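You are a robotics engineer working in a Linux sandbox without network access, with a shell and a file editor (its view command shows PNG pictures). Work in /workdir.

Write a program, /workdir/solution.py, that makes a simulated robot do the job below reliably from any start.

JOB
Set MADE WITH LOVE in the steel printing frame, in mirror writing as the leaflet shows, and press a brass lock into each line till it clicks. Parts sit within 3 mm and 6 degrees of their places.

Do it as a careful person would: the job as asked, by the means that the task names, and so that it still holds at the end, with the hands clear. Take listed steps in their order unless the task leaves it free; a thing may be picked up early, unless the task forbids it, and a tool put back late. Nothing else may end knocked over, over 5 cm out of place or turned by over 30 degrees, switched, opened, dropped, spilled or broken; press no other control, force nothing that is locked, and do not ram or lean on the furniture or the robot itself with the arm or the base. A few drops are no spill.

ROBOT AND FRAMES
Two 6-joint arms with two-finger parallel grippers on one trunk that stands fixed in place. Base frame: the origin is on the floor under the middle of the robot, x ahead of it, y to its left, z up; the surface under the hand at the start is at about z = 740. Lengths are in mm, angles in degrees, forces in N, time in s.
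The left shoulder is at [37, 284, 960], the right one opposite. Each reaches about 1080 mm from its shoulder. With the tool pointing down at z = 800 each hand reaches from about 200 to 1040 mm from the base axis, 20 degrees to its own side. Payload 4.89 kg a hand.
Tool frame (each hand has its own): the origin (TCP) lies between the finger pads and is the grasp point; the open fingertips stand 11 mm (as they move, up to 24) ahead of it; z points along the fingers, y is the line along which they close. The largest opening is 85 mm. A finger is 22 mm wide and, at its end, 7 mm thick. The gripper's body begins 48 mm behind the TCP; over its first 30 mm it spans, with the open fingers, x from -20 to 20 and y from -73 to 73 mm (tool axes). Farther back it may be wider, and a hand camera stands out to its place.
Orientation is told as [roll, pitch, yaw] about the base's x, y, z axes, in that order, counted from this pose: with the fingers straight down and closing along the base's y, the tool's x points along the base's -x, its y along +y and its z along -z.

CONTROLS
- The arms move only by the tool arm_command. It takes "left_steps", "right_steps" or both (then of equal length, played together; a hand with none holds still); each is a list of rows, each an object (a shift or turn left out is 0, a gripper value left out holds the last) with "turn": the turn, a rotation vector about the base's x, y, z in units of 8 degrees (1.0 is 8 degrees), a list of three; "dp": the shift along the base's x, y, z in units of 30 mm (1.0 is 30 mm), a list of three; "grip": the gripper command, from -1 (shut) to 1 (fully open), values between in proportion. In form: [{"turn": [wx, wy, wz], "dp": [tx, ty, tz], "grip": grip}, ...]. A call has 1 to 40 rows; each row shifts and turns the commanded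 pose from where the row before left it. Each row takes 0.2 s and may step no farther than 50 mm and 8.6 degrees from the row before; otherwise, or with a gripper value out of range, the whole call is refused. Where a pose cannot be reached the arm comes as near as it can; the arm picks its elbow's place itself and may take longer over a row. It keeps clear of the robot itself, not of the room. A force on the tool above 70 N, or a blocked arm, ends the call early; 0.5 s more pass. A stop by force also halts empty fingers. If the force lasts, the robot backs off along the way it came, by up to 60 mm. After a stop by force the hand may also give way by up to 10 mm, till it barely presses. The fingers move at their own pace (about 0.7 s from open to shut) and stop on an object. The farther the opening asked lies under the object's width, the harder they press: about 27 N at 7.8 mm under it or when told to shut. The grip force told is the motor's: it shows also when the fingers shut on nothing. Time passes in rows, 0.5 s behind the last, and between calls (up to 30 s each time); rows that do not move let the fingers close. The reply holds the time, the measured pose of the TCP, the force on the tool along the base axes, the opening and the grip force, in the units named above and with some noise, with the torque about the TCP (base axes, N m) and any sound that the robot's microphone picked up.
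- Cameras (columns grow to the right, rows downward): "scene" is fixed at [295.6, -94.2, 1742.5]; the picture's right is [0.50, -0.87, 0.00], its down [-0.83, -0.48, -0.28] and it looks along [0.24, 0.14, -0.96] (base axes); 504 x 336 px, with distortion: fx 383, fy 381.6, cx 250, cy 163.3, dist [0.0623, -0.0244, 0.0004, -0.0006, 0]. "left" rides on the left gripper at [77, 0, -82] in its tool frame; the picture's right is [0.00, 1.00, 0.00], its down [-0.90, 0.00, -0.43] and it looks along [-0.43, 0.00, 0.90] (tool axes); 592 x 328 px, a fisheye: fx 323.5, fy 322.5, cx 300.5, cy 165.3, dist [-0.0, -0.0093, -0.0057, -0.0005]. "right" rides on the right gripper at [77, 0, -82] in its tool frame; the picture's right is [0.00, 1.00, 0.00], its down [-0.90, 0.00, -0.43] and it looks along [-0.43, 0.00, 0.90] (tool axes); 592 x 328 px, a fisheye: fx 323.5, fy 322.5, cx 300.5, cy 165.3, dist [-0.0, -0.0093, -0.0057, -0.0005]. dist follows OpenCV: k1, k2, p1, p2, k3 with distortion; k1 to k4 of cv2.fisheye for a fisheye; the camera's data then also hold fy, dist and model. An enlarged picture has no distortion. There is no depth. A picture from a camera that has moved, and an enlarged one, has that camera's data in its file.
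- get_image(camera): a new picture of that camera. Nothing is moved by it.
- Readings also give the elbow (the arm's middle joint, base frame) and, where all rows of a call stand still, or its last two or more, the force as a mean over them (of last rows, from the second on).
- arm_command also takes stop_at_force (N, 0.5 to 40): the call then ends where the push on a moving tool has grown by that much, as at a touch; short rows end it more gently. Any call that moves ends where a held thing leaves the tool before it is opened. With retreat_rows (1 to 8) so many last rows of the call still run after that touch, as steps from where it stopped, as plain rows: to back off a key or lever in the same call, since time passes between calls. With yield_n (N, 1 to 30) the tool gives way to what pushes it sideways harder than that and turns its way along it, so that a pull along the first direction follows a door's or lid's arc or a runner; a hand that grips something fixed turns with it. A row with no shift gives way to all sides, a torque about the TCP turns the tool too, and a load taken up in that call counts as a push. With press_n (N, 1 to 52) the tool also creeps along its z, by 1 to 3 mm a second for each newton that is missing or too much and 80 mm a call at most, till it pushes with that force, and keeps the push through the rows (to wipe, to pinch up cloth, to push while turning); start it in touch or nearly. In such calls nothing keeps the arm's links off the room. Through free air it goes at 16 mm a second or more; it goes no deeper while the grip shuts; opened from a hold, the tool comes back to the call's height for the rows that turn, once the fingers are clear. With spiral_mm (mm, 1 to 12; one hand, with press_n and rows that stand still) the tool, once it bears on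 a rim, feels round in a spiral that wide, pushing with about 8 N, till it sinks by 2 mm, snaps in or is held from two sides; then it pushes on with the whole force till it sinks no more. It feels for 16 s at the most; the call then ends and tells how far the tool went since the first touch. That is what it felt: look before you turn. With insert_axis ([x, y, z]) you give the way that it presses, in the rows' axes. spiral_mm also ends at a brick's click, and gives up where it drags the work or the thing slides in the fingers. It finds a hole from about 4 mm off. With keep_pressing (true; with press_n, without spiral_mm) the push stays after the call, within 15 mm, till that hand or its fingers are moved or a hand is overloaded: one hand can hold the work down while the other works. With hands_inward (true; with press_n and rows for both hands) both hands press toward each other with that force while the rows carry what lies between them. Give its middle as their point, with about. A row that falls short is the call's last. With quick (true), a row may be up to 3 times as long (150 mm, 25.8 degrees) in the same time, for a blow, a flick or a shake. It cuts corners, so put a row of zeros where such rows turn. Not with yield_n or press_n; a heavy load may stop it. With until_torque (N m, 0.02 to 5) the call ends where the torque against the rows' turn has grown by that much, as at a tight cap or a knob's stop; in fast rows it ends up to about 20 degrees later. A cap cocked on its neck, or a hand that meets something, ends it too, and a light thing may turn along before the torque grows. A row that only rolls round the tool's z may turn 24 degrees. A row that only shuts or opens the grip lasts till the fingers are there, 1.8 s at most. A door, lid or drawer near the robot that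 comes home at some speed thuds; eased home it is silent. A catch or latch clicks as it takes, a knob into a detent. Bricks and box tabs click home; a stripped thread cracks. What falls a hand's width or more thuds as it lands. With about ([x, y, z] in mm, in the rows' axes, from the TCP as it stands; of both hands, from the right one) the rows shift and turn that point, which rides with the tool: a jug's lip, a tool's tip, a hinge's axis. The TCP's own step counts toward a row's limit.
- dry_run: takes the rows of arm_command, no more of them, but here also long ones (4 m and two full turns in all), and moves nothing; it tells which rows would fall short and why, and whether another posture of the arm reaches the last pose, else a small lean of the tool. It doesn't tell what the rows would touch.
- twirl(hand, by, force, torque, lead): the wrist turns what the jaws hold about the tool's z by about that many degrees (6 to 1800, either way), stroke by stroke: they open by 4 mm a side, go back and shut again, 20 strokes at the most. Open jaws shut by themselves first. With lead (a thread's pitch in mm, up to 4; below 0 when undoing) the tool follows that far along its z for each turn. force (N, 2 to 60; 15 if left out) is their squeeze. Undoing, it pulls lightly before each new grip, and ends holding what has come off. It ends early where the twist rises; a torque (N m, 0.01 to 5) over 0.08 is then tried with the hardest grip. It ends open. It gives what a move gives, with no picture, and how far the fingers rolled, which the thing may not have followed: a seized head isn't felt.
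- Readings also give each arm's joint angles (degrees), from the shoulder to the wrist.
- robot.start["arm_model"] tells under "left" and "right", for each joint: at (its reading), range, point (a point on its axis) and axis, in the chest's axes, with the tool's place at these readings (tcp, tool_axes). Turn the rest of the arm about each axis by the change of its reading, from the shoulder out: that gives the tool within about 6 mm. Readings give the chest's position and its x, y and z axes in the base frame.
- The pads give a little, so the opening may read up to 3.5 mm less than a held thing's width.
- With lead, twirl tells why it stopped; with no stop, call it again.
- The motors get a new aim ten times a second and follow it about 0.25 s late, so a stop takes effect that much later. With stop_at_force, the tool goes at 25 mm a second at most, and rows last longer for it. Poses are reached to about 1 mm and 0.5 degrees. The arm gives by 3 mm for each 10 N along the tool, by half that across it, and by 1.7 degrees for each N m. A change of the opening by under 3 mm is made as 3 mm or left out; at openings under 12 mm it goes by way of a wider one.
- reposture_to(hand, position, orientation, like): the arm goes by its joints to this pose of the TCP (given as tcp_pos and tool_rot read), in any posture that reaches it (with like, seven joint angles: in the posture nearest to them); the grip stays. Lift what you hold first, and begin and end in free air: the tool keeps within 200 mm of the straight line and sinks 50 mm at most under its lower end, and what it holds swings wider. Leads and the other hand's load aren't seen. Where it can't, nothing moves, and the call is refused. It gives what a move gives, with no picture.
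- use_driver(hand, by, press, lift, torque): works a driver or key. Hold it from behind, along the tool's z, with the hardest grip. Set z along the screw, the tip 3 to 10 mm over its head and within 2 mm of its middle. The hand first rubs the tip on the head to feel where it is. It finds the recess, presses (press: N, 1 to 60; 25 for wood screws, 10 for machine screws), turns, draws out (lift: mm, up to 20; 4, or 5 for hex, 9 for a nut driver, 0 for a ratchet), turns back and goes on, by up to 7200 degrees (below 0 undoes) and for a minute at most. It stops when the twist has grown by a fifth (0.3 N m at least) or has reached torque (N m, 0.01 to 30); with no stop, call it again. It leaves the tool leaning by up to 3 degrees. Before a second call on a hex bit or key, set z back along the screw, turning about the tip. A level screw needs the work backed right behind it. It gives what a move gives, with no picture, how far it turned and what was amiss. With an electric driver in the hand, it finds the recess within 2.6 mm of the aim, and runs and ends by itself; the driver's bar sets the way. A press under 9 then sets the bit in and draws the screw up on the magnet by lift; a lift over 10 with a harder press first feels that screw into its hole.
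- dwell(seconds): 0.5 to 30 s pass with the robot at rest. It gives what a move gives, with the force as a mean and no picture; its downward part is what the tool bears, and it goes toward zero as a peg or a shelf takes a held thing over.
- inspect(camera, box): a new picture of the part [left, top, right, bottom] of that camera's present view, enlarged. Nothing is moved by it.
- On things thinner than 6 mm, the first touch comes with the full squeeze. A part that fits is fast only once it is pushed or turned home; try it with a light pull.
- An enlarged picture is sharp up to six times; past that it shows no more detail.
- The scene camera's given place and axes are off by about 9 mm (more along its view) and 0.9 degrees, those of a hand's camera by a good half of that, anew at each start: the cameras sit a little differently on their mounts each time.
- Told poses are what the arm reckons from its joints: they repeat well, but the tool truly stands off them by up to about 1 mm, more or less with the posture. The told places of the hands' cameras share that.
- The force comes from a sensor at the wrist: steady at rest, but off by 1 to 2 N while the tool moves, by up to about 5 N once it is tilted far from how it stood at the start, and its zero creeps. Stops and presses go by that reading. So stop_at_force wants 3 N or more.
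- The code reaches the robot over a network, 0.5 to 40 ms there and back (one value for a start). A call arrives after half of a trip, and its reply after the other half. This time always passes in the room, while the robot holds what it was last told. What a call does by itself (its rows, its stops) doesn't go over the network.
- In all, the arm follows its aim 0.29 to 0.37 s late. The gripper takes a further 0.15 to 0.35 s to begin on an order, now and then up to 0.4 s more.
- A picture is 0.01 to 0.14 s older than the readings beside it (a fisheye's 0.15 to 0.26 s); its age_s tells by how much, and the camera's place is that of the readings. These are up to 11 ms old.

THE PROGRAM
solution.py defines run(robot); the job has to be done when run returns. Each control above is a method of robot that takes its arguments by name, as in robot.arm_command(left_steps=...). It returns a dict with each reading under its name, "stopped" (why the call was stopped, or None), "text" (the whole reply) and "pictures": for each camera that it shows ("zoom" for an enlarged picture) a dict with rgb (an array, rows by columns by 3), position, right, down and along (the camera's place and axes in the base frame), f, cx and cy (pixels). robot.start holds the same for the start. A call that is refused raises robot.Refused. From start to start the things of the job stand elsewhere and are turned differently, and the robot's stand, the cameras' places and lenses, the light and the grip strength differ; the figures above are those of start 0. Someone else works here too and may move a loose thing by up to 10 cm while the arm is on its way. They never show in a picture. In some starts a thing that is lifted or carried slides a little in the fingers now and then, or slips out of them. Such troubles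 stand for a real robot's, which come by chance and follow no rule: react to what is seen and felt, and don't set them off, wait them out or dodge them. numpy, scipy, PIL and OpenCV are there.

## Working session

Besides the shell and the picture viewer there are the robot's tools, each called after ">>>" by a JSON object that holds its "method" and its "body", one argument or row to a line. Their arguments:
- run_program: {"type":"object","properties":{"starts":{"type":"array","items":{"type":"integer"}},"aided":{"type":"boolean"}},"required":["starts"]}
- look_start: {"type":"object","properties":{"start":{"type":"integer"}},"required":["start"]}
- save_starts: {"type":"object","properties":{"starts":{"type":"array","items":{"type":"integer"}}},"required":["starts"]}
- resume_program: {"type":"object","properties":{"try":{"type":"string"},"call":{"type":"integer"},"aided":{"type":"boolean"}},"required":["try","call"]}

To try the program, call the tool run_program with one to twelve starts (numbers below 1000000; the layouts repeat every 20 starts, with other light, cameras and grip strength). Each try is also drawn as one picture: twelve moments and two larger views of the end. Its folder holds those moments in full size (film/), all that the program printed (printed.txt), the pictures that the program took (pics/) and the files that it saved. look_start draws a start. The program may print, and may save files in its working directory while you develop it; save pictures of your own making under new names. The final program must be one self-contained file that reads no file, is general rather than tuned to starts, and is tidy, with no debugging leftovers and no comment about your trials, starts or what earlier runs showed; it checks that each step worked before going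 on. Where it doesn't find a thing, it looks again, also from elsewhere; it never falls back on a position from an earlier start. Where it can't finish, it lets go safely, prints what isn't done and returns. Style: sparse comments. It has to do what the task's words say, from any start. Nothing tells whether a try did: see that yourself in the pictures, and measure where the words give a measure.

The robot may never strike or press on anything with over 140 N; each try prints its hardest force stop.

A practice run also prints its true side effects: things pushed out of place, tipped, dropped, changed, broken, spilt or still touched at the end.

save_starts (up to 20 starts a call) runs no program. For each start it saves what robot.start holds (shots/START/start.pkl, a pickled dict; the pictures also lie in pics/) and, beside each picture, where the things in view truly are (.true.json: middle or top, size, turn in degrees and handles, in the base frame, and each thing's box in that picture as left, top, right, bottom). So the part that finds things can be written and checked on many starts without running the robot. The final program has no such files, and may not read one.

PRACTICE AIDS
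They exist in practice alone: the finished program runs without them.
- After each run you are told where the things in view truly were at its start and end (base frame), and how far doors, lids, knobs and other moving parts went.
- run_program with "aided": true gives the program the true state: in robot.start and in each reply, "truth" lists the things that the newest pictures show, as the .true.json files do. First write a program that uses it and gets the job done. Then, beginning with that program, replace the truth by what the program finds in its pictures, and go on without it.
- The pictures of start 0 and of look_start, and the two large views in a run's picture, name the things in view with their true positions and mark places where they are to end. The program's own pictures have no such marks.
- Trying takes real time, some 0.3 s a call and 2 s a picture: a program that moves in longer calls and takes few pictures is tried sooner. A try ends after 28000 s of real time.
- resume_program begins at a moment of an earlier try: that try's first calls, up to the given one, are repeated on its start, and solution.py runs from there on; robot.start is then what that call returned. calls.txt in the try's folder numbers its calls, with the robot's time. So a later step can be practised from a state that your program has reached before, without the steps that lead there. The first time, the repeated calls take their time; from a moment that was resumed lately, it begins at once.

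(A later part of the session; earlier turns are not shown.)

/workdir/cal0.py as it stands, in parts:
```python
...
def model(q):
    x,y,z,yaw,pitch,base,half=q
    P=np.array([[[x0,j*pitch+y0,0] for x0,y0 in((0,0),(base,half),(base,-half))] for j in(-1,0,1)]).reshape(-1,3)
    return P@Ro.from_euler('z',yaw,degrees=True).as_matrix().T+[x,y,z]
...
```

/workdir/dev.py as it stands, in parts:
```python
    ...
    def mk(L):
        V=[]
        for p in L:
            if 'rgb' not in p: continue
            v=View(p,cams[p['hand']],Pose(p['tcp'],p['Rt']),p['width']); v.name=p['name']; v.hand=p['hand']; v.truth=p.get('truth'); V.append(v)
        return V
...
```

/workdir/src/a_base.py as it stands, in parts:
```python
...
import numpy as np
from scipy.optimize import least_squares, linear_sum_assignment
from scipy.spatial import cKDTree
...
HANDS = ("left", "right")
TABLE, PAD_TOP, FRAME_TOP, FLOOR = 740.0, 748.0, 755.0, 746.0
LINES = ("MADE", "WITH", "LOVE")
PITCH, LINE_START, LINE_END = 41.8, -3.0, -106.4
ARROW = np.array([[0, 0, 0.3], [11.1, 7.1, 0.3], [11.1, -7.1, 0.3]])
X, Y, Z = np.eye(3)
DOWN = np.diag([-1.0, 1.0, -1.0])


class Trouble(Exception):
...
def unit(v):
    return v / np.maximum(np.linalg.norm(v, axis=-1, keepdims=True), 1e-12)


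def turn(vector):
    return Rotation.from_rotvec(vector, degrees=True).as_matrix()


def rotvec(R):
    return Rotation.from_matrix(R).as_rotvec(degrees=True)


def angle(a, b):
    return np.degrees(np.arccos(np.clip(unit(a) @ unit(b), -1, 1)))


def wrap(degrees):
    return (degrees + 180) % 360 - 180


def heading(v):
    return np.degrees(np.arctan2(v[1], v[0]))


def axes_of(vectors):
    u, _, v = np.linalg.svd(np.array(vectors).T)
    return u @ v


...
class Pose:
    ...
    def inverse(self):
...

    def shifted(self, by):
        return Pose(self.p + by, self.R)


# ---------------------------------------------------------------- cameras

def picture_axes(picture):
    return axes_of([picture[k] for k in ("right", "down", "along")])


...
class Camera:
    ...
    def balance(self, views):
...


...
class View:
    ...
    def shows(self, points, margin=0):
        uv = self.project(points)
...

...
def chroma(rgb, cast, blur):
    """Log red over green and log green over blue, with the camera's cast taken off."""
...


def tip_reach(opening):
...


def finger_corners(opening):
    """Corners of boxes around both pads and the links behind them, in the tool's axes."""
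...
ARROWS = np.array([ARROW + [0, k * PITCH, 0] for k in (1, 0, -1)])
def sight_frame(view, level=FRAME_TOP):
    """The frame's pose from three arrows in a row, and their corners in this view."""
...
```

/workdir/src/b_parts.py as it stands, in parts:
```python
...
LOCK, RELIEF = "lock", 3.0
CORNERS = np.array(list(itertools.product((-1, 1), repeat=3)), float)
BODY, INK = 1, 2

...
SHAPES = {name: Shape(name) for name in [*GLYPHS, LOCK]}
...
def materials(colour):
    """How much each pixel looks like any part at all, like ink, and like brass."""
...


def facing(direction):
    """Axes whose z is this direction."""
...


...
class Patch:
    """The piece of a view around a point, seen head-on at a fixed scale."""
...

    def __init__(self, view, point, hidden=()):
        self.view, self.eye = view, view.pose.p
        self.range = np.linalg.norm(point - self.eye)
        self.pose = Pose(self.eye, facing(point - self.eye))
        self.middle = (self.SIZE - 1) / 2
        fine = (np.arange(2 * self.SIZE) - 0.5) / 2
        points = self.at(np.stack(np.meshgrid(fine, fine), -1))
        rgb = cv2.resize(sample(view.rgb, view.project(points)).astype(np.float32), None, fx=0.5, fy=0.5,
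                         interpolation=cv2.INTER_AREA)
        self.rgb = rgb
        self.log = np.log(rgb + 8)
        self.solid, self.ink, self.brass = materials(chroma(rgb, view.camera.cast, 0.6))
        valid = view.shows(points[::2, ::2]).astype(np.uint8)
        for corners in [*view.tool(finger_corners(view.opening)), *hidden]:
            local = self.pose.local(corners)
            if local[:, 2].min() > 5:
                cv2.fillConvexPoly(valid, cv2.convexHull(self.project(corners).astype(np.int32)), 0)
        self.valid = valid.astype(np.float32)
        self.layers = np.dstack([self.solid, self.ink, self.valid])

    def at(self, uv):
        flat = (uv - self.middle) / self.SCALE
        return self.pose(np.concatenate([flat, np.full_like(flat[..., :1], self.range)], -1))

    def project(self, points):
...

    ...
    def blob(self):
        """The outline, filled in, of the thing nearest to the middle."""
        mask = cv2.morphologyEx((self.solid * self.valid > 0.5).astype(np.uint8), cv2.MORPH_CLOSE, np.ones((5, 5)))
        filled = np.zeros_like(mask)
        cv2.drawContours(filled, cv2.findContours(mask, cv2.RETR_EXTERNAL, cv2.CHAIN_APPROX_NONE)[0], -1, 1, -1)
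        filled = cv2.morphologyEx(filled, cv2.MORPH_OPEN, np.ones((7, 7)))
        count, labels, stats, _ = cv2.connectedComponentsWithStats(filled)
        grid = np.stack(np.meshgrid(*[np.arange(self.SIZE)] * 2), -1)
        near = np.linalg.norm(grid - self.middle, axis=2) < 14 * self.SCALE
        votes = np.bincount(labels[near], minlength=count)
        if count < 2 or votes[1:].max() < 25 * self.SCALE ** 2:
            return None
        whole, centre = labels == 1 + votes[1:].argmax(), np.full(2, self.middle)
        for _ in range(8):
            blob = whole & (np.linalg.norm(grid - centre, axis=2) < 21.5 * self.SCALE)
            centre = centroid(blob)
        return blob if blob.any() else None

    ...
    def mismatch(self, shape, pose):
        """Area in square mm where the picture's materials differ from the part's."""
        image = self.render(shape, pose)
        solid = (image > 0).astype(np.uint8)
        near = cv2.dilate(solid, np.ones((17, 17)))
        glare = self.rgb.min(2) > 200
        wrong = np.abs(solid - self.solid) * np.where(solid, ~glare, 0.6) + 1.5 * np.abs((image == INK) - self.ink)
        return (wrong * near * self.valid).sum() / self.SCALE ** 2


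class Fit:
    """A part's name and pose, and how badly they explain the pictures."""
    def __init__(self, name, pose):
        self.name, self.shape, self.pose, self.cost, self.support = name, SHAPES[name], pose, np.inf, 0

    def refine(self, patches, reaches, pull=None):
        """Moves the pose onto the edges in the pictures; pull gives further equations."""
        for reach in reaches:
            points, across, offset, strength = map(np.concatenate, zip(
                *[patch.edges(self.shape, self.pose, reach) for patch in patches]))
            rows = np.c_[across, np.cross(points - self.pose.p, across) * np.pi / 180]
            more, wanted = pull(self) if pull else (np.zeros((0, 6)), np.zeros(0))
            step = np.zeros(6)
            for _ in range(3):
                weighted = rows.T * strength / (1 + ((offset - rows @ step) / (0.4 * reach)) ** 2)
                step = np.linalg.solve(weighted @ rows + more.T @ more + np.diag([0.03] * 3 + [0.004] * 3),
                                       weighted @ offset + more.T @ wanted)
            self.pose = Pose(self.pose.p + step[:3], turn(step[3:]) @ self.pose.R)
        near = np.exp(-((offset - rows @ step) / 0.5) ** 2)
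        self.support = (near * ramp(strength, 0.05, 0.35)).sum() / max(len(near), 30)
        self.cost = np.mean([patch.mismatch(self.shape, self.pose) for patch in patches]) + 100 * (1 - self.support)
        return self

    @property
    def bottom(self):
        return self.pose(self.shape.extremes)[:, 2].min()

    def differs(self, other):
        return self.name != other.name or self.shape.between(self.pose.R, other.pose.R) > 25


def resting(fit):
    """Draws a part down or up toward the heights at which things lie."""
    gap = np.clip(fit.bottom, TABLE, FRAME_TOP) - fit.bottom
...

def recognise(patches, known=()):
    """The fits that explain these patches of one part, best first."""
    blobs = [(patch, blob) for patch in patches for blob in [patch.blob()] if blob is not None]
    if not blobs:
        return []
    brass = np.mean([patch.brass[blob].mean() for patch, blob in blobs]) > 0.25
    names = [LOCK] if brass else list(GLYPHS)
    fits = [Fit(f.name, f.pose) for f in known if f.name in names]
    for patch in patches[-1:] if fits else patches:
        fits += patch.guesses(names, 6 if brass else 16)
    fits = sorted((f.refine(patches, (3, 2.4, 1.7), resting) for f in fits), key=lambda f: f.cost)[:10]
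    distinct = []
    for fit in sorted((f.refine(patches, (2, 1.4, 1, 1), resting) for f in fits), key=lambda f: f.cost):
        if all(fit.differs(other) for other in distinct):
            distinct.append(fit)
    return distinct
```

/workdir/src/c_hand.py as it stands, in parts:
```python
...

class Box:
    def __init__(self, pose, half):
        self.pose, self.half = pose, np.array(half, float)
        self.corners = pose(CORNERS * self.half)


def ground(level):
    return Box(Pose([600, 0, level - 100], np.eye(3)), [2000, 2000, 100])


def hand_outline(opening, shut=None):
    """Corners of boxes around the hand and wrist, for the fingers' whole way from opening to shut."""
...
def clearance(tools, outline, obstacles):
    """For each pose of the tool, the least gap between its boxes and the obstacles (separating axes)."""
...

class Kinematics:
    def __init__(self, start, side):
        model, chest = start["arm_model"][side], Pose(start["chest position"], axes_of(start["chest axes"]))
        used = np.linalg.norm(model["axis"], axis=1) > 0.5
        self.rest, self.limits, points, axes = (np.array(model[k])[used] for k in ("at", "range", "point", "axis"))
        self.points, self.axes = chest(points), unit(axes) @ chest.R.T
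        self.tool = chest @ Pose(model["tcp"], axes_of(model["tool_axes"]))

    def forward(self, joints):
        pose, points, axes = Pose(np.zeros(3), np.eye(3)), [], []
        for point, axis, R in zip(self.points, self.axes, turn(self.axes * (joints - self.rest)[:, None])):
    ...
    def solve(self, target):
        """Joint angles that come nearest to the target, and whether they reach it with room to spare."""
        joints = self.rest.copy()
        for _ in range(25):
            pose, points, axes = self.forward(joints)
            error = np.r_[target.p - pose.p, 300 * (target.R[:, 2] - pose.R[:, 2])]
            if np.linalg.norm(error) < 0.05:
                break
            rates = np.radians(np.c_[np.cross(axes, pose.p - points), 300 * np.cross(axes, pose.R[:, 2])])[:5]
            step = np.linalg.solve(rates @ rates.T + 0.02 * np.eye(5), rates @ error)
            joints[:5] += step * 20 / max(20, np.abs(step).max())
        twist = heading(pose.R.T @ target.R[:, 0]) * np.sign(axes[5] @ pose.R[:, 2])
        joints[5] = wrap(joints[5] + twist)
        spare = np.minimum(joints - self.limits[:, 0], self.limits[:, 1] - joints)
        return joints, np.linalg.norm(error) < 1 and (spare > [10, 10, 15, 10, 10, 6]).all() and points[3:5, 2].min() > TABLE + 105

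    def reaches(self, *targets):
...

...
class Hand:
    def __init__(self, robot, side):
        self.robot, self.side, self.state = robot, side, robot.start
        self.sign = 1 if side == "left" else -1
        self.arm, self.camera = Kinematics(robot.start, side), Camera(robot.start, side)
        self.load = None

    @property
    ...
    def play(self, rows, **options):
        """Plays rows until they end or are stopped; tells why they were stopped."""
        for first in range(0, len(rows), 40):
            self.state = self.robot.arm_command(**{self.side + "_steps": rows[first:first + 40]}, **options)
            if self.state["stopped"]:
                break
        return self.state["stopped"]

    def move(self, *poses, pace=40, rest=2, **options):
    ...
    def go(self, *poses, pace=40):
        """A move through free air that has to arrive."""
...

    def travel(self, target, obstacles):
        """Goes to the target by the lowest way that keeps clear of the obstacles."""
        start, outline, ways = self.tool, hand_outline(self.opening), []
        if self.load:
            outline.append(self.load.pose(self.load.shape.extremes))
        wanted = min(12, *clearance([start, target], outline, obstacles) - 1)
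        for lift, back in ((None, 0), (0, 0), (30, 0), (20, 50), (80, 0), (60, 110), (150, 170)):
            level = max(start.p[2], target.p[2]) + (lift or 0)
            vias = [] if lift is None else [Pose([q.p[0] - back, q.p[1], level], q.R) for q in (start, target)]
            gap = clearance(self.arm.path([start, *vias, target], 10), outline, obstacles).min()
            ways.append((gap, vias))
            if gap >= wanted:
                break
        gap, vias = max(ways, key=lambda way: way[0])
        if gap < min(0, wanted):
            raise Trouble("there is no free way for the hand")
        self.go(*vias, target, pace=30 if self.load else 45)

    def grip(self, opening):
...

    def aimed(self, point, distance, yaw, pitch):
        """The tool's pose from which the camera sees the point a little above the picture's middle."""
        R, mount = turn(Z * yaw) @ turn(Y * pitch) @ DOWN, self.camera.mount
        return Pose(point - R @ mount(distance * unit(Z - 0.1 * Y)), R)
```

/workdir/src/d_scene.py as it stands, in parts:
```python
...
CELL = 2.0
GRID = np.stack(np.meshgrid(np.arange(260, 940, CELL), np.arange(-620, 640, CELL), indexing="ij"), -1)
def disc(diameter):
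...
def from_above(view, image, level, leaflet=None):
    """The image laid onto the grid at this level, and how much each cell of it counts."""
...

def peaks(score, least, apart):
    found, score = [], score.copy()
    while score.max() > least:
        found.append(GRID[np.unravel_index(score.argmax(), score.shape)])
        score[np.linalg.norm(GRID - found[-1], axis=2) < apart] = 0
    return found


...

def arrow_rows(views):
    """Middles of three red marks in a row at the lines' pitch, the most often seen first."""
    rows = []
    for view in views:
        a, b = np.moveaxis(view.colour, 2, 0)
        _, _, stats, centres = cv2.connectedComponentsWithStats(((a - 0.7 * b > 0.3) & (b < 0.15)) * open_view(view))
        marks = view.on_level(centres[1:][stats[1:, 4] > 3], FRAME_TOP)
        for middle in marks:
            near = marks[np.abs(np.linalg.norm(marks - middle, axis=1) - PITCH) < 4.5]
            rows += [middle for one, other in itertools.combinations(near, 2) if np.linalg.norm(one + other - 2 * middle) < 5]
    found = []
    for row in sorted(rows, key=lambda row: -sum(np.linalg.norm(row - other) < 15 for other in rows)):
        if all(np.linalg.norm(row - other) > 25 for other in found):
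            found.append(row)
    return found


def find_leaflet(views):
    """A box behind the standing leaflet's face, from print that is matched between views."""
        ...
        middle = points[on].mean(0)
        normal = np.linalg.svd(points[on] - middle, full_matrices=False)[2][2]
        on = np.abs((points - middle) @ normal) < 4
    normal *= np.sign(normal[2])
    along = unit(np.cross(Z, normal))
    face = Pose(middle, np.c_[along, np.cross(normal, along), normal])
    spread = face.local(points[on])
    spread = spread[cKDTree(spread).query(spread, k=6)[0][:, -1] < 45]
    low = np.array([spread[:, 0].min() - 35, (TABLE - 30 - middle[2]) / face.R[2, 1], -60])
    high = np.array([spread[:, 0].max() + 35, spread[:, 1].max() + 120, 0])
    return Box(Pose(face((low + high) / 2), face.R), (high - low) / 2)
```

```bash
cd /workdir && python - <<'E'
s=open('src/a_base.py').read()
s=s.replace("import least_squares, linear_sum_assignment","import least_squares")
s=s.replace('''    def shifted(self, by):
        return Pose(self.p + by, self.R)
''','''    def shifted(self, by):
        return Pose(self.p + by, self.R)


class Box:
    def __init__(self, pose, half):
        self.pose, self.half = pose, np.array(half, float)
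        self.corners = pose(CORNERS * self.half)
''')
s=s.replace('''DOWN = np.diag([-1.0, 1.0, -1.0])
''','''DOWN = np.diag([-1.0, 1.0, -1.0])
CORNERS = np.array(list(itertools.product((-1, 1), repeat=3)), float)
''')
open('src/a_base.py','w').write(s)

s=open('src/b_parts.py').read()
s=s.replace('''CORNERS = np.array(list(itertools.product((-1, 1), repeat=3)), float)
''','')
s=s.replace("def __init__(self, view, point, hidden=()):","def __init__(self, view, point, others=()):")
s=s.replace('''        self.solid, self.ink, self.brass = materials(chroma(rgb, view.camera.cast, 0.6))
        valid = view.shows(points[::2, ::2]).astype(np.uint8)
        for corners in [*view.tool(finger_corners(view.opening)), *hidden]:
            local = self.pose.local(corners)
            if local[:, 2].min() > 5:
                cv2.fillConvexPoly(valid, cv2.convexHull(self.project(corners).astype(np.int32)), 0)
        self.valid = valid.astype(np.float32)
        self.layers = np.dstack([self.solid, self.ink, self.valid])
''','''        self.solid, self.ink, self.brass = materials(chroma(rgb, view.camera.cast, 0.6))
        nearer = [box.corners for box in others if np.linalg.norm(box.pose.p - self.eye) < self.range]
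        self.valid = view.shows(points[::2, ::2]) * self.beside([*view.tool(finger_corners(view.opening)), *nearer])
        self.own = self.valid * self.beside([box.corners for box in others])
        self.layers = np.dstack([self.solid, self.ink, self.valid])

    def beside(self, boxes):
        free = np.ones((self.SIZE, self.SIZE), np.float32)
        for corners in boxes:
            if self.pose.local(corners)[:, 2].min() > 5:
                cv2.fillConvexPoly(free, cv2.convexHull(self.project(corners).astype(np.int32)), 0)
        return free
''')
s=s.replace("(self.solid * self.valid > 0.5)","(self.solid * self.own > 0.5)")
s=s.replace('''        return (wrong * near * self.valid).sum() / self.SCALE ** 2''','''        return (wrong * near * np.where(solid, self.valid, self.own)).sum() / self.SCALE ** 2''')
s=s.replace('''        self.name, self.shape, self.pose, self.cost, self.support = name, SHAPES[name], pose, np.inf, 0
''','''        self.name, self.shape, self.pose = name, SHAPES[name], pose
        self.cost, self.support, self.patches = np.inf, 0, []
''')
s=s.replace('''+ 100 * (1 - self.support)
        return self
''','''+ 100 * (1 - self.support)
        self.patches = patches
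        return self
''')
s=s.replace('''    def differs(self, other):''','''    @property
    def tilt(self):
        return min(angle(self.pose.R @ same[:, 2], Z) for same in self.shape.alike)

    @property
    def box(self):
        low, high = self.shape.extremes.min(0), self.shape.extremes.max(0)
        return Box(Pose(self.pose((low + high) / 2), self.pose.R), (high - low) / 2)

    def differs(self, other):''')
s=s.replace('''def recognise(patches, known=()):''','''def held_to(pose, weights):
    """Equations that keep a fit near a pose: weights for shifts along its axes, then for turns about them."""
    rows = np.kron(np.eye(2), pose.R.T) * np.array(weights)[:, None]
    return lambda fit: (rows, rows @ np.r_[pose.p - fit.pose.p, rotvec(pose.R @ fit.pose.R.T)])


def recognise(patches, known=()):''')
open('src/b_parts.py','w').write(s)

s=open('src/c_hand.py').read()
a=s.index('class Box:'); b=s.index('def ground')
s=s[:a]+s[b:]
s=s.replace('''class Kinematics:
    def __init__(self, start, side):
''','''def room(tools, opening, shut, obstacles, level):
    """The hand's clearance in these poses; its upper parts count as 6 mm nearer than they are."""
    outline = hand_outline(opening, shut)
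    return np.minimum(clearance(tools, outline[:6], [ground(level), *obstacles]),
                      clearance(tools, outline[6:], [ground(PAD_TOP), *obstacles]) - 6)


class Kinematics:
    def __init__(self, start, side):
''')
s=s.replace('''        self.tool = chest @ Pose(model["tcp"], axes_of(model["tool_axes"]))
''','''        self.tool = chest @ Pose(model["tcp"], axes_of(model["tool_axes"]))
        self.low, self.high = np.array([-np.inf, -np.inf, TABLE + 105]), np.full(3, np.inf)
''')
s=s.replace('''        return joints, np.linalg.norm(error) < 1 and (spare > [10, 10, 15, 10, 10, 6]).all() and points[3:5, 2].min() > TABLE + 105
''','''        inside = (points[3:] > self.low).all() and (points[3:] < self.high).all()
        return joints, np.linalg.norm(error) < 1 and (spare > [10, 10, 15, 10, 10, 6]).all() and inside
''')
s=s.replace('''        self.load = None
''','''        self.load, self.held_width, self.clicked = None, 0, False
''')
s=s.replace('''            if self.state["stopped"]:
                break
''','''            self.clicked |= any(sound in str(self.state.get("heard")) for sound in ("snap", "click"))
            if self.state["stopped"]:
                break
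''')
s=s.replace('''    def travel(self, target, obstacles):''','''    def feel(self, target, force, pace):
        """A slow move that ends at a touch; tells whether it did."""
        stopped = self.move(target, pace=pace, stop_at_force=force)
        if self.load and not self.holds():
            raise Trouble(f"the {self.load.name} has slipped out of the fingers")
        return bool(stopped)

    def holds(self):
        return self.load is not None and -5 < self.opening - self.held_width < 2

    def travel(self, target, obstacles):''')
s=s.replace('''    def aimed(self, point, distance, yaw, pitch):
        """The tool's pose from which the camera sees the point a little above the picture's middle."""
        R, mount = turn(Z * yaw) @ turn(Y * pitch) @ DOWN, self.camera.mount
        return Pose(point - R @ mount(distance * unit(Z - 0.1 * Y)), R)''','''    def aimed(self, point, distance, yaw, pitch, right=0.0, up=0.1):
        """The tool's pose from which the camera sees the point that far from the picture's middle."""
        R = turn(Z * yaw) @ turn(Y * pitch) @ DOWN
        return Pose(point - R @ self.camera.mount(distance * unit(np.array([right, -up, 1]))), R)''')
open('src/c_hand.py','w').write(s)

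s=open('src/d_scene.py').read()
a=s.index('def peaks'); b=s.index('def arrow_rows')
s=s[:a]+'''def top_maps(views, leaflet):
    """How much each cell looks like a small wooden or brass thing, and how far from plain its surroundings are."""
    total = seen = 0
    for view in views:
        shade = np.log(cv2.GaussianBlur(view.rgb.mean(2).astype(np.float32), (0, 0), 1.2) + 8)
        slope = np.hypot(*np.gradient(shade))
        layers, weight = from_above(view, np.dstack([materials(view.colour)[0], slope]), 756.0, leaflet)
        total, seen = total + layers * weight[..., None], seen + weight
    solid, slope = np.moveaxis(total / (seen[..., None] + 0.05), 2, 0)
    large = cv2.morphologyEx((solid > 0.4).astype(np.uint8), cv2.MORPH_OPEN, disc(46))
    uneven = cv2.dilate(np.where(large | (seen < 0.3), 1, slope).astype(np.float32), disc(56))
    return solid * (1 - cv2.dilate(large, disc(18))), uneven


def footprints(outlines, margin):
    covered = np.zeros(GRID.shape[:2], np.uint8)
    for points in outlines:
        cells = np.round((points[:, :2] - GRID[0, 0]) / CELL).astype(np.int32)
        cv2.fillConvexPoly(covered, cv2.convexHull(cells[:, ::-1]), 1)
    return cv2.dilate(covered, disc(2 * margin))


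def blobs(solid):
    score = cv2.GaussianBlur(solid, (0, 0), 6 / CELL)
    return [np.r_[xy, 758.0] for xy in GRID[(score > 0.27) & (score == cv2.dilate(score, disc(24)))]]


'''+s[b:]
s=s.replace(".min() - 35,",".min() - 42,").replace(".max() + 35,",".max() + 42,")
open('src/d_scene.py','w').write(s)
E
cat > src/e_job.py <<'E'


# ---------------------------------------------------------------- the job

def line_slots(row):
    edge = LINE_START
    for name in [*LINES[row], LOCK]:
        half = SHAPES[name].half
        yield Fit(name, Pose([edge - half[0], (1 - row) * PITCH, FLOOR - FRAME_TOP + half[2]], np.eye(3)))
        edge -= 2 * half[0]


ROWS = [list(line_slots(row)) for row in range(len(LINES))]
SLOTS = [slot for row in ROWS for slot in row[:-1]] + [row[-1] for row in ROWS]
CLEAR = 780.0
GRIP_HEIGHT = 11.5


def yaw_of(tool):
    return heading(tool.R[:, 1]) - 90


def lean_of(tool):
    return angle(tool.R[:, 2], -Z)


def level_of(part):
    return TABLE if part.bottom < (TABLE + PAD_TOP) / 2 else PAD_TOP


class Grasp:
    """The tool's pose in a part's axes, the width that it grips and how far it opens beforehand."""

    def __init__(self, pose, width, play, cost=0.0):
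        self.pose, self.width, self.opening, self.cost = pose, width, width + play, cost

    def approach(self, part):
        """Poses of the tool: clear of everything, just short of the part, and around it."""
        tool = part.pose @ self.pose
        short = tool.shifted(-22 * tool.R[:, 2])
        gap = clearance([short], hand_outline(self.opening), [ground(max(CLEAR, part.box.corners[:, 2].max()))])[0]
        return short.shifted(Z * max(5, 10 - gap)), short, tool


def setting_grasps(shape):
    """Grasps from the inked side that leave the fingers above the frame and off the neighbour in the line."""
    place = [-max(0, 13 - shape.half[0]), 0, GRIP_HEIGHT - shape.half[2] + tip_reach(24)]
    return [Grasp(Pose(place, turn(Z * yaw) @ DOWN), 24, play, 300 / play) for play in (15, 8) for yaw in (0, 180)]


def turning_grasps(part):
    """Grasps across any two faces and at any slant, from above."""
    grasps = []
    for axis, side, slant in itertools.product(range(3), (1, -1), range(0, 360, 5)):
        y = side * np.eye(3)[axis]
        z = turn(y * slant) @ np.eye(3)[axis - 1]
        R, width = np.c_[np.cross(y, z), y, z], 2 * part.shape.half[axis] + (axis == 2 and part.name != LOCK) * RELIEF
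        if angle(part.pose.R @ z, -Z) < 58:
            for depth, aside, play in itertools.product((2, -1, -4), (0, -4, 4), (15, 8)):
                pose = Pose(R @ [aside, 0, depth - tip_reach(width)], R)
                grasps.append(Grasp(pose, width, play, 300 / play - 4 * depth + 2 * abs(aside) + 40 * (axis == 2)))
    return grasps


class Job:
    def __init__(self, robot):
        self.hands = [Hand(robot, side) for side in HANDS]
        self.hand = None
        self.frame = self.leaflet = self.uneven = None
        self.levels, self.parts, self.done, self.surveys = {}, [], [], 0

    # ---- getting about

    def obstacles(self, but=None):
        boxes = [part.box for part in self.parts if part is not but] + [fit.box for fit in self.placed()]
        if self.frame:
            boxes.append(Box(self.frame @ Pose([-55, 0, -7.5], np.eye(3)), [70, 68, 7.5]))
        return boxes + ([self.leaflet] if self.leaflet else [])

    def placed(self):
        return [Fit(slot.name, self.frame @ slot.pose) for slot in self.done]

    def travel(self, hand, target):
        if self.hand not in (None, hand):
            self.park(self.hand)
        self.hand = hand
        hand.travel(target, [ground(CLEAR), *self.obstacles()])

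    def park(self, hand):
        aside = 300 + (max(0, hand.sign * self.frame.p[1]) if self.frame else 0)
        hand.travel(Pose([350, hand.sign * aside, 1060], DOWN), [ground(CLEAR), *self.obstacles()])

    def hands_for(self, point):
        return sorted(self.hands, key=lambda hand: -hand.sign * (point[1] - self.frame([-55, 0, 0])[1]))

    def go_to_first(self, hand, poses):
        """Goes to the first of these poses that is free and in reach."""
        gaps = clearance(poses, hand_outline(hand.opening), [ground(CLEAR), *self.obstacles()])
        pose = next((pose for pose, gap in zip(poses, gaps) if gap > 8 and hand.arm.reaches(pose)), None)
        if pose:
            self.travel(hand, pose)
        return pose is not None

    # ---- looking

    def overview(self):
        views, shift = [], 25 * (self.surveys % 3)
        self.surveys += 1
        for hand in self.hands:
            hand.grip(85)
            own = []
            for x, y, pitch in ((330, 250, 0), (470, 250, 0), (590, 330, -8), (590, 120, -8)):
                R = turn(Y * pitch) @ DOWN
                self.travel(hand, Pose([x - shift, hand.sign * (y - shift) + 20, 1130] - R @ hand.camera.mount.p, R))
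                own.append(hand.view())
            if hand.side not in self.levels:
                hand.camera.balance(own)
            views += own
        return views

    def sight(self, hand, middle, yaw=0):
        """The frame as seen from right above its arrows, with the hand turned about as given."""
        for distance, pitch, swing in ((175, 13, 0), (215, 2, 0), (240, 24, 30), (240, 8, -60)):
            poses = [hand.aimed(middle, distance, yaw + swing + more, pitch, up=0.2) for more in (0, 15, -15, 40, -40)]
            if self.go_to_first(hand, poses):
                found = sight_frame(hand.view(middle, 66 + abs(swing) / 2), self.levels.get(hand.side, FRAME_TOP))
                if found:
                    return found[0]
        return None

    def calibrate(self, hand):
        middle, sights = self.frame(ARROW.mean(0)), []
        for distance, yaw, pitch, right in ((300, 0, 20, 0), (230, -70, 0, 0), (230, 0, 5, 0.42), (230, 0, 5, -0.42),
                                            (230, 70, 0, 0), (190, 0, 28, 0), (230, 35, 12, 0.3), (230, -35, 12, -0.3)):
            if len(sights) < 6 and self.go_to_first(hand, [hand.aimed(middle, distance, yaw, pitch, right)]):
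                view = hand.view(middle, 72)
                found = sight_frame(view)
                sights += [(view, *found)] if found else []
        frame, error = calibrate(hand.camera, sights) if len(sights) >= 4 else (None, np.inf)
        if error > 0.6:
            raise Trouble(f"the {hand.side} camera could not be set by the frame's arrows")
        self.frame, self.levels[hand.side] = frame, frame.p[2]

    def survey(self):
        """Finds the frame, the leaflet and all loose parts; what is still in its place isn't examined again."""
        views = self.overview()
        self.leaflet = self.leaflet or find_leaflet(views)
        spots = ([self.frame(ARROW.mean(0))] if self.frame else []) + arrow_rows(views)[:3]
        frame = next(filter(None, (self.sight(self.hand, spot) for spot in spots)), None)
        if frame is None:
            raise Trouble("the frame was not found")
        self.frame = frame
        for hand in self.hands[::-1]:
            if hand.side not in self.levels:
                self.calibrate(hand)
        self.leaflet = find_leaflet(views) or self.leaflet
        solid, self.uneven = top_maps(views, self.leaflet)
        self.parts = [part for part in self.parts if solid[footprints([part.box.corners], 0) > 0].mean() > 0.45]
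        solid *= 1 - footprints(self.frame(ARROWS), 4)
        things = np.array([self.frame.p, *blobs(solid)])
        for hand in self.hands:
            hand.arm.low[1], hand.arm.high[:2] = min(-460, things[:, 1].min() - 210), np.maximum(things[:, :2].max(0) + 210, 460)
        for _ in range(2):
            spots = blobs(solid * (1 - footprints([fit.box.corners for fit in self.parts + self.placed()], 7)))
            while spots:
                spots.sort(key=lambda p: np.linalg.norm(p - self.hand.tool.p) + 1000 * (self.hands_for(p)[0] is not self.hand))
                spot = spots.pop(0)
                if self.examine(spot) is None:
                    solid *= 1 - footprints([spot[None]], 14)

    def patch(self, hand, point, but=None):
        others = [fit.box for fit in self.parts + self.placed() if fit is not but]
        return Patch(hand.view(point, 36), point, others)

    def examine(self, point):
        """Looks at a spot from side after side until it is clear what lies there, and notes it."""
        hand, patches, fits = self.hands_for(point)[0], [], []
        for count in range(1, 5):
            def worth(pose):
                toward = pose(hand.camera.mount.p) - point
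                effort = 0.1 * abs(wrap(yaw_of(pose) - yaw_of(hand.tool))) + 0.1 * abs(wrap(yaw_of(pose))) + 0.3 * lean_of(pose)
                news = min([angle(toward, patch.eye - point) for patch in patches] + [45])
                lying = bool(fits) and fits[0].name != LOCK and fits[0].tilt > 45
                return news - effort - (0.8 * angle(toward, fits[0].pose.R[:, 2]) if lying else 0)

            poses = [hand.aimed(point, 215, yaw, pitch) for yaw in range(-160, 161, 20) for pitch in (0, -14, -28)]
            if not self.go_to_first(hand, sorted(poses, key=worth, reverse=True)):
                break
            patches = patches + [self.patch(hand, point)]
            fits = recognise(patches, fits)
            if not fits or fits[0].support < 0.45:
                if count > 1:
                    break
                continue
            best, point = fits[0], fits[0].pose.p
            lead = min([fit.cost for fit in fits[1:]] + [np.inf]) - best.cost
            if best.support > 0.7 and lead > 20 and (count > 1 or (best.tilt < 5 and best.name != LOCK)):
                break
        if not fits or fits[0].support < 0.55 or fits[0].cost > 330:
            return None
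        if all(np.linalg.norm(fits[0].pose.p - fit.pose.p) > 9 for fit in self.parts + self.placed()):
            self.parts.append(fits[0])
            return fits[0]
        return None

    # ---- planning

    def free_grasps(self, part, grasps):
        """Those of the grasps for which there is room, with a tight fit added to their cost."""
        near = [box for box in self.obstacles(part) if np.linalg.norm(box.pose.p - part.pose.p) < 220 + box.half.max()]
        free = []
        for (width, opening), group in itertools.groupby(sorted(grasps, key=lambda g: (g.width, g.opening)),
                                                         lambda g: (g.width, g.opening)):
            group = list(group)
            tools = [part.pose @ grasp.pose for grasp in group]
            gaps = np.min([room([tool.shifted(-back * tool.R[:, 2]) for tool in tools], opening, width, near, level_of(part))
                           for back in (0, 22)], 0)
            for grasp, gap in zip(group, gaps):
                grasp.cost += 8 * max(0, 3.5 - gap)
            free += [grasp for grasp, gap in zip(group, gaps) if gap > 1.2]
        return free

    def plan_setting(self, hand, part, slot):
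        """A grasp with which the part can go straight into its slot; the part's axes are chosen to suit."""
        options, pose = [], part.pose
        for same in part.shape.alike:
            part.pose = Pose(pose.p, pose.R @ same)
            if angle(part.pose.R[:, 2], Z) < 42:
                for grasp in self.free_grasps(part, setting_grasps(part.shape)):
                    there = self.frame @ slot.pose @ grasp.pose
                    poses = [*grasp.approach(part), there]
                    if hand.arm.reaches(*poses) and room([there], 32, 24, [self.leaflet] * bool(self.leaflet), TABLE)[0] > 2:
                        turning = abs(wrap(yaw_of(poses[0]))) + abs(wrap(yaw_of(there)))
                        options.append((grasp.cost + turning / 20, part.pose, grasp))
        _, part.pose, grasp = min(options, key=lambda option: option[0], default=(0, pose, None))
        return grasp

    def plan_putting(self, hand, name, grasp, up, near, but=None):
        """The tool's pose for standing a held part on a free, plain spot with its axis `up` upward."""
        shape, obstacles = SHAPES[name], self.obstacles(but)
        corners = np.vstack([box.corners for box in obstacles if box is not self.leaflet])
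        low, high = corners[:, :2].min(0) - [30, 0], corners[:, :2].max(0)
        cost = 3000 * np.maximum(self.uneven - 0.012, 0) + np.linalg.norm(GRID - near[:2], axis=2) / 10
        cost[footprints([box.corners for box in obstacles], 46) > 0] = np.inf
        cost[((GRID < low) | (GRID > high)).any(2)] = np.inf
        for _ in range(25):
            if not np.isfinite(cost.min()):
                break
            spot = np.r_[GRID[np.unravel_index(cost.argmin(), cost.shape)], TABLE - (shape.extremes @ up).min()]
            cost[np.linalg.norm(GRID - spot[:2], axis=2) < 30] = np.inf
            tools = [Pose(spot, turn(Z * yaw) @ facing(up).T) @ grasp.pose for yaw in range(0, 360, 20)]
            gaps = clearance(tools, hand_outline(grasp.width + 15, grasp.width), obstacles)
            for gap, tool in sorted(zip(gaps, tools), key=lambda option: abs(wrap(yaw_of(option[1])))):
                if gap > 10 and hand.arm.reaches(tool, tool.shifted(70 * Z)):
                    return tool
        return None

    def plan_turning(self, hand, part):
        """A grasp and a pose to put the part down in: upright if that can be done, else on a side."""
        grasps = self.free_grasps(part, turning_grasps(part))
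        tops = [same[:, 2] for same in part.shape.alike[:3:2]]
        for ups in (tops, [X, -X, Y, -Y]):
            options = []
            for up, grasp in itertools.product(ups, grasps):
                leans = lean_of(part.pose @ grasp.pose), angle(grasp.pose.R[:, 2], -up)
                if leans[1] < 58:
                    options.append((grasp.cost + (leans[0] ** 2 + leans[1] ** 2) / 60, up, grasp))
            for _, up, grasp in sorted(options, key=lambda option: option[0]):
                standing = Pose(Z * (TABLE - (part.shape.extremes @ up).min()), facing(up).T) @ grasp.pose
                if room([standing], grasp.width + 15, grasp.width, [], TABLE)[0] > 2 and hand.arm.reaches(*grasp.approach(part)):
                    there = self.plan_putting(hand, part.name, grasp, up, part.pose.p, part)
                    if there:
                        return grasp, there
        return None

    # ---- handling

    def pick(self, hand, part, grasp):
        hand.grip(grasp.opening)
        self.travel(hand, grasp.approach(part)[0])
        patch = self.patch(hand, part.pose.p, part)
        again = Fit(part.name, part.pose).refine([patch], (3, 2, 1.4, 1), held_to(part.pose, [0.3] * 6))
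        if again.support < 0.5 or np.linalg.norm(np.cross(again.pose.p - part.pose.p, patch.pose.R[:, 2])) > 2.5:
            self.parts.remove(part)
            raise Trouble(f"the {part.name} is not where it was seen")
        part.refine([*part.patches, patch], (2, 1.4, 1), resting)
        if part.tilt < 4:
            top = max((part.pose.R @ same[:, 2] for same in part.shape.alike), key=lambda axis: axis[2])
            part.pose = Pose(part.pose.p, turn(np.degrees(np.cross(top, Z))) @ part.pose.R)
        above, short, tool = grasp.approach(part)
        hand.move(short, pace=10, stop_at_force=6)
        hand.feel(tool, 6, 4)
        self.parts.remove(part)
        if np.linalg.norm(hand.tool.p - tool.p) > 3:
            raise Trouble(f"the fingers met something on their way to the {part.name}")
        hand.grip(0)
        hand.load, hand.held_width = Fit(part.name, hand.tool.inverse() @ part.pose), grasp.width
        if not hand.holds():
            hand.load = None
            raise Trouble(f"the {part.name} was not gripped squarely")
        axes = grasp.pose.R.T
        hand.load.pose = Pose(hand.load.pose.p * [1, 0, 1], axes)
        if hand.feel(hand.tool.shifted(12 * Z), 12, 4):
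            hand.load = None
            raise Trouble(f"the {part.name} does not come up")
        self.rise(hand)

    def rise(self, hand):
        outline = hand_outline(hand.opening) + ([hand.load.box.corners] if hand.load else [])
        gap = clearance([hand.tool], outline, [ground(CLEAR)])[0]
        if gap < 10:
            hand.go(hand.tool.shifted(Z * (12 - gap)), pace=15)

    def release(self, hand, play):
        hand.grip(min(85, max(hand.opening, hand.held_width) + play))
        hand.load = None
        if lean_of(hand.tool) > 5:
            hand.feel(hand.tool.shifted(-20 * hand.tool.R[:, 2]), 10, 5)
        self.rise(hand)

    def put_down(self, hand, tool):
        """Stands the held part on the table or a pad and looks at it."""
        outline = [*hand_outline(hand.opening), hand.load.box.corners]
        self.travel(hand, tool.shifted(Z * (12 - clearance([tool], outline, [ground(CLEAR)])[0])))
        if not (hand.feel(tool.shifted(18 * Z), 5, 10) or hand.feel(tool.shifted(-6 * Z), 5, 2)):
            raise Trouble("no ground was felt under the part")
        spot = hand.tool(hand.load.pose.p)
        self.release(hand, 15)
        if self.examine(spot) is None:
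            raise Trouble("the part that was put down is not seen there")

    def measure_load(self, hand):
        """Corrects the held part's pose in the fingers from a picture."""
        load = hand.load
        point = hand.tool(load.pose.p)
        patch, fits = Patch(hand.view(point, 34), point), []
        for shift, slant in (([0, 0, 0], 0), *itertools.product(([0, 0, 0], [0, 0, -5], [4, 0, -2], [-4, 0, -2]), (-12, 0, 12))):
            seed = patch.view.tool @ load.pose @ Pose(shift, turn(Y * slant))
            fits.append(Fit(load.name, seed).refine([patch], (3, 2, 1.4, 1, 1), held_to(seed, [0.1, 0.5, 0.25, 9, 0.1, 9])))
            if fits[0].support > 0.8:
                break
        best = max(fits, key=lambda fit: fit.support)
        if best.support > 0.55:
            seen = patch.view.tool.inverse() @ best.pose
            slant = rotvec(load.pose.R.T @ seen.R)[1]
            load.pose = Pose(seen.p, load.pose.R @ turn(Y * slant * (abs(slant) > 3)))

    def set_in(self, hand, slot):
        """Lowers the held part into its line and slides it up to the one before."""
        frame = self.sight(hand, self.frame(ARROW.mean(0)), yaw_of(self.frame @ slot.pose @ hand.load.pose.inverse()))
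        if frame is None:
            raise Trouble("the frame is not where it was seen")
        self.frame, goal = frame, frame @ slot.pose

        def tool_at(*offset):
            return goal.shifted(goal.R @ offset) @ hand.load.pose.inverse()

        def offset():
            return goal.local(hand.tool(hand.load.pose.p))

        def slide():
            for _ in range(2):
                hand.feel(hand.tool.shifted(goal.R[:, 0] * (3 - offset()[0])), 4, 0.8)
                if offset()[0] > -1.5:
                    break

        self.travel(hand, tool_at(-4.5, 0, 46))
        self.measure_load(hand)
        if lean_of(tool_at(0, 0, 0)) > 20 or room([tool_at(0, 0, 0)], 24, 24, [], FRAME_TOP)[0] < -1:
            raise Trouble(f"the {slot.name} has shifted too far in the fingers")
        hand.go(tool_at(-4.5, 0, 34), pace=10)
        rim = FRAME_TOP - FLOOR
        for aside in (0, 1, -1, 2, -2):
            if hand.feel(tool_at(-4.5, aside, rim + 4), 5, 5) and offset()[2] > rim + 6:
                raise Trouble(f"something is in the way of the {slot.name}")
            if slot.name == LOCK:
                slide()
            hand.feel(tool_at(offset()[0], aside, -6), 5, 1.8)
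            if offset()[2] < 4.5:
                break
            hand.go(tool_at(-4.5, aside, rim + 9), pace=6)
        else:
            raise Trouble(f"the {slot.name} does not enter its line")
        if slot.name == LOCK:
            hand.play([{}] * 8, press_n=22)
        else:
            slide()
        self.release(hand, 8)

    def press_home(self, hand, slot):
        """Presses a lock with the shut fingertips."""
        hand.grip(0)
        top = self.frame @ slot.pose @ Pose([-5.5, 0, slot.shape.half[2] + tip_reach(0)], DOWN)
        poses = [top, top @ Pose(np.zeros(3), turn(Z * 180))]
        top = min(poses, key=lambda pose: abs(wrap(yaw_of(pose) - yaw_of(hand.tool))))
        self.travel(hand, top.shifted(30 * Z))
        hand.feel(top.shifted(-3 * Z), 5, 2.5)
        for force in (30, 45):
            if not hand.clicked and abs(hand.tool.p[2] - top.p[2]) < 4:
                hand.play([{}] * 8, press_n=force)
        self.rise(hand)

    def sits(self, patch, slot):
        """Whether this picture shows the right part in the slot."""
        goal = self.frame @ slot.pose
        fit = Fit(slot.name, goal).refine([patch], (2.5, 1.7, 1.2, 1), held_to(goal, [0.05, 0.05, 5, 3, 3, 0.05]))
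        miss = goal.inverse() @ fit.pose
        return fit.support > 0.5 and np.linalg.norm(miss.p) < 2.4 and np.linalg.norm(rotvec(miss.R)) < 4

    def inspect_slot(self, hand, slot, here=False):
        """Checks a slot: from where the hand is if it is near, and before giving up from elsewhere."""
        point = self.frame(slot.pose.p)
        for yaw, pitch in [(None, None)] * here + [(0, 10), (70, 0), (-70, 18)]:
            if yaw is None or self.go_to_first(hand, [hand.aimed(point, 190, yaw, pitch)]):
                if self.sits(Patch(hand.view(point, 36), point), slot):
                    return True
        return False

    def fill(self, slot):
        """One step toward filling the slot: its part is either set, or turned and put down for another grasp."""
        parts = sorted((part for part in self.parts if part.name == slot.name), key=lambda part: part.tilt)
        if not parts and slot.name != LOCK:
            parts = [part for part in self.parts if part.tilt > 45 and part.name != LOCK and part.name in "".join(LINES)]
        if not parts:
            self.parts = self.parts if self.surveys % 3 else []
            raise Trouble(f"no {slot.name} was found")
        for part in parts:
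            for hand in self.hands_for(part.pose.p):
                grasp = part.name == slot.name and self.plan_setting(hand, part, slot)
                if grasp:
                    self.pick(hand, part, grasp)
                    hand.clicked = False
                    self.set_in(hand, slot)
                    if not self.inspect_slot(hand, slot, here=True):
                        raise Trouble(f"the {slot.name} does not sit in its place")
                    if slot.name == LOCK and not hand.clicked:
                        self.press_home(hand, slot)
                        if not hand.clicked:
                            raise Trouble("the lock did not click")
                    self.done.append(slot)
                    return
        for part in parts:
            for hand in self.hands_for(part.pose.p):
                plan = self.plan_turning(hand, part)
                if plan:
                    self.pick(hand, part, plan[0])
                    self.put_down(hand, plan[1])
                    return
        self.parts.remove(parts[0])
        raise Trouble(f"there is no room to grasp the {slot.name}")

    def let_go(self):
        """Puts down what the working hand still holds and lifts it clear."""
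        hand = self.hand
        if hand.holds():
            self.rise(hand)
            load = hand.load
            up = max([*np.eye(3), *-np.eye(3)], key=lambda axis: (hand.tool.R @ load.pose.R @ axis)[2])
            there = self.plan_putting(hand, load.name, Grasp(load.pose.inverse(), hand.held_width, 15), up, hand.tool.p)
            if there:
                return self.put_down(hand, there)
            hand.feel(hand.tool.shifted(-70 * Z), 5, 3)
        self.release(hand, 8)

    def work(self):
        for hand in self.hands:
            self.park(hand)
        steps, sure = 0, False
        while len(self.done) < len(SLOTS) and steps < 12:
            count = len(self.done)
            try:
                if not sure:
                    self.survey()
                    sure = True
                self.fill(next(slot for slot in SLOTS if slot not in self.done))
            except Trouble as trouble:
                print(f"Looking again: {trouble}.")
                sure = False
                self.let_go()
            steps = 0 if len(self.done) > count else steps + 1


def run(robot):
    job = Job(robot)
    job.work()
    for hand in job.hands:
        job.park(hand)
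    print("Done" if len(job.done) == len(SLOTS) else "Not done")
E
cat > debug.py <<'E'


import pickle, time, traceback
np.set_printoptions(precision=1, suppress=True, linewidth=200)
LOG = open('log.txt', 'w'); VIEWS = []; CALLS = [0]; JOB = []
def say(*a):
    print(f'[{CALLS[0]}]', *a, file=LOG, flush=True)
def show(x):
    if isinstance(x, Fit): return f'<{x.name} {x.pose.p} y{heading(x.pose.R[:,0]):.1f} T{x.tilt:.0f} c{x.cost:.0f} s{x.support:.2f} n{len(x.patches)}>'
    if isinstance(x, Pose): return f'({x.p} y{heading(x.R[:,0]):.1f} L{min(lean_of(x),180-lean_of(x)):.1f})'
    if isinstance(x, Grasp): return f'G({x.pose.p} z{x.pose.R[:,2]} w{x.width} o{x.opening} c{x.cost:.0f})'
    if isinstance(x, Hand): return x.side
    if isinstance(x, (tuple, list)): return ' '.join(map(show, x))
    return '' if isinstance(x, (Job, Patch)) else str(x)
def trace(cls, name, after=None):
    f = getattr(cls, name)
    def g(*a, **k):
        t = time.process_time()
        try: r = f(*a, **k)
        except Trouble as e:
            say(name, show(a), 'TROUBLE', e); raise
        say(name, show(a), '->', show(r), after(*a) if after else '', f'{time.process_time()-t:.1f}s' if time.process_time()-t > 1.5 else '')
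        return r
    setattr(cls, name, g)
st = lambda h, *a: f"| {h.tool.p} F{h.state[h.side+'_force']} w{h.opening} g{h.state[h.side+'_grip_force']} {h.state.get('heard','')} {(h.state['stopped'] or '')[:70]}"
for n in ('sight', 'examine', 'plan_setting', 'plan_turning', 'pick', 'put_down', 'set_in', 'press_home', 'inspect_slot', 'let_go', 'fill'): trace(Job, n)
trace(Job, 'calibrate', lambda j, h: show(j.frame) + str((h.camera.told.inverse() @ h.camera.mount).p))
trace(Job, 'survey', lambda j: ''.join(p.name[0] for p in j.parts) + ' ' + str(j.leaflet and (j.leaflet.pose.p, j.leaflet.half)))
trace(Job, 'measure_load', lambda j, h: f'{h.load.pose.p} {rotvec(h.load.pose.R @ DOWN)}')
trace(Hand, 'feel', st); trace(Hand, 'grip', st)
_play = Hand.play
def play(self, rows, **k):
    r = _play(self, rows, **k)
    if 'press_n' in k or self.state.get('heard') or (r and 'stop_at_force' not in k): say('play', k, st(self), self.state['text'].split('\n')[0][:150] if r else '')
    return r
Hand.play = play
_refine = Fit.refine
def refine(self, patches, reaches, pull=None):
    before = self.pose; _refine(self, patches, reaches, pull)
    if pull not in (None, resting):
        d = before.inverse() @ self.pose; say('   fit', self.name, d.p, rotvec(d.R), f's{self.support:.2f} c{self.cost:.0f}')
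        VIEWS.append((CALLS[0], self.name, before, self.pose, patches[0].view, patches[0].at(np.full(2, 89.5))))
    return self
Fit.refine = refine
class Spy:
    def __init__(self, robot): self.robot, self.start, self.Refused, self.truth = robot, robot.start, robot.Refused, {}
    def __getattr__(self, n):
        def f(**k):
            CALLS[0] += 1
            r = getattr(self.robot, n)(**k)
            return r
        return f
_init = Job.__init__
def init(self, robot): _init(self, robot); JOB.append(self)
Job.__init__ = init
_view = Hand.view; SHOTS = []
def view(self, point=None, radius=None):
    v = _view(self, point, radius); SHOTS.append(dict(v.lens, call=CALLS[0], hand=self.side, tcp=self.tool.p, Rt=self.tool.R, width=self.opening, point=point, radius=radius, rgb=None)); return v
Hand.view = view
_run = run
def run(robot):
    try: _run(Spy(robot))
    finally:
        j = JOB[0]
        pickle.dump(dict(shots=SHOTS, cams={h.side: dict(lens=h.camera.lens, told=(h.camera.told.p, h.camera.told.R), mount=(h.camera.mount.p, h.camera.mount.R), cast=h.camera.cast) for h in j.hands},
                         fits=[(c, n, (a.p, a.R), (b.p, b.R), p) for c, n, a, b, v, p in VIEWS]), open('log.pkl', 'wb'))
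E
cat > mk.sh <<'E'
#!/bin/sh
cd /workdir; if [ "$1" = final ]; then cat src/[a-y]*.py > solution.py; else cat src/[a-y]*.py debug.py $1 > solution.py; fi; python -m py_compile solution.py && wc -l solution.py
E
chmod +x mk.sh; ./mk.sh
cat > t9.py <<'E'
from dev import *
import time
class R: pass
for s in (20,21,23,24,25,26,27):
    V,cams,out,T=load(s); r=R(); r.start=pickle.load(open(f'shots/{s%20}/start.pkl','rb'))
    j=Job(r); O=[v for v in V if v.name=='over']; j.frame=out[0][1]; j.leaflet=find_leaflet(O)
    solid,j.uneven=top_maps(O,j.leaflet); solid*=1-footprints(j.frame(ARROWS),4)
    G={}
    for v in V:
        if v.name=='near' and v.truth: G.setdefault(tuple(v.point),[]).append(v)
    j.parts=[recognise([Patch(v,np.array(p)) for v in vs])[0] for p,vs in G.items()]
    print(s,len(blobs(solid)),len(blobs(solid*(1-footprints([f.box.corners for f in j.parts],7)))),np.percentile(j.uneven,[5,20,40]).round(3))
    for p in j.parts:
        slot=next(x for x in SLOTS if x.name==p.name); h=j.hands_for(p.pose.p)[0]; t0=time.time()
        g=j.plan_setting(h,p,slot)
        if g and p.tilt<5 and g.opening==39: continue
        if g: print('  ',p.name,'T%.0f'%p.tilt,'direct',g.opening,round(g.cost)); continue
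        pl=j.plan_turning(h,p)
        print('  ',p.name,'T%.0f'%p.tilt,p.pose.p.round(),pl and (pl[0].pose.R[:,2],pl[0].width,pl[0].opening,round(pl[0].cost),'lean %.0f %.0f'%(lean_of(p.pose@pl[0].pose),lean_of(pl[1])),pl[1].p.round(),round((pl[1]@pl[0].pose.inverse()).R[2,2])),'%.1fs'%(time.time()-t0))
    if s==24: cv2.imwrite('view/a.png',np.dstack([solid*255,(j.uneven<.012)*120,np.clip(j.uneven*3000,0,255)]).astype(np.uint8))
E
python t9.py
```

```text
1440 solution.py
20 17 2 [0.   0.01 0.02]
   A T90 [747. 338. 752.] (array([ 0., -1.,  0.]), np.float64(22.0), np.float64(37.0), 12, 'lean 0 0', array([682., 308., 774.]), 0) 0.4s
   W T19 direct 39 20
   M T29 direct 39 20
   L T27 direct 39 22
21 17 2 [0.01 0.01 0.01]
   lock T90 [ 802. -250.  752.] (array([ 0.  , -0.82, -0.57]), np.float64(16.0), np.float64(31.0), 32, 'lean 35 55', array([ 740., -275.,  767.]), 1) 0.2s
23 17 2 [0.01 0.01 0.02]
   W T27 direct 39 20
   O T25 direct 39 20
   L T90 [597. -20. 748.] (array([-1.,  0., -0.]), np.float64(24.0), np.float64(39.0), 12, 'lean 0 0', array([588., -78., 770.]), 0) 0.3s
   E T90 [533. -19. 752.] (array([ 0.  ,  0.77, -0.64]), np.float64(18.0), np.float64(33.0), 24, 'lean 40 50', array([553., -77., 766.]), 1) 0.2s
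24 17 2 [0.01 0.01 0.02]
   lock T90 [432. 304. 752.] (array([0.  , 0.64, 0.77]), np.float64(16.0), np.float64(31.0), 24, 'lean 50 40', array([405., 333., 768.]), -1) 0.3s
   L T90 [669. -23. 748.] (array([1., 0., 0.]), np.float64(24.0), np.float64(39.0), 20, 'lean 1 0', array([678., -80., 770.]), 0) 0.2s
25 17 2 [0.   0.01 0.02]
   T T1 [609. 237. 760.] (array([ 0., -0., -1.]), np.float64(20.0), np.float64(35.0), 12, 'lean 1 0', array([660., 248., 772.]), 1) 0.2s
   H T28 [438. 187. 756.] (array([ 0.  , -0.26, -0.97]), np.float64(24.0), np.float64(39.0), 12, 'lean 14 15', array([392., 187., 771.]), 1) 0.2s
   V T91 [ 427. -134.  752.] (array([ 0.  ,  0.77, -0.64]), np.float64(24.0), np.float64(39.0), 24, 'lean 41 50', array([ 500., -125.,  766.]), 1) 0.2s
26 17 2 [0.01 0.01 0.01]
   lock T89 [426. 171. 747.] (array([-0.82,  0.  ,  0.57]), np.float64(24.0), np.float64(39.0), 36, 'lean 34 55', array([459., 221., 765.]), -1) 0.2s
   M T24 direct 39 20
27 17 2 [0.01 0.01 0.02]
   H T65 [750. 264. 754.] (array([ 0.98,  0.  , -0.17]), np.float64(24.0), np.float64(39.0), 12, 'lean 15 10', array([686., 225., 773.]), 0) 0.3s
   O T26 [718. 174. 754.] (array([ 0.  , -0.34, -0.94]), np.float64(26.0), np.float64(41.0), 12, 'lean 6 20', array([688., 222., 770.]), 1) 0.2s
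```

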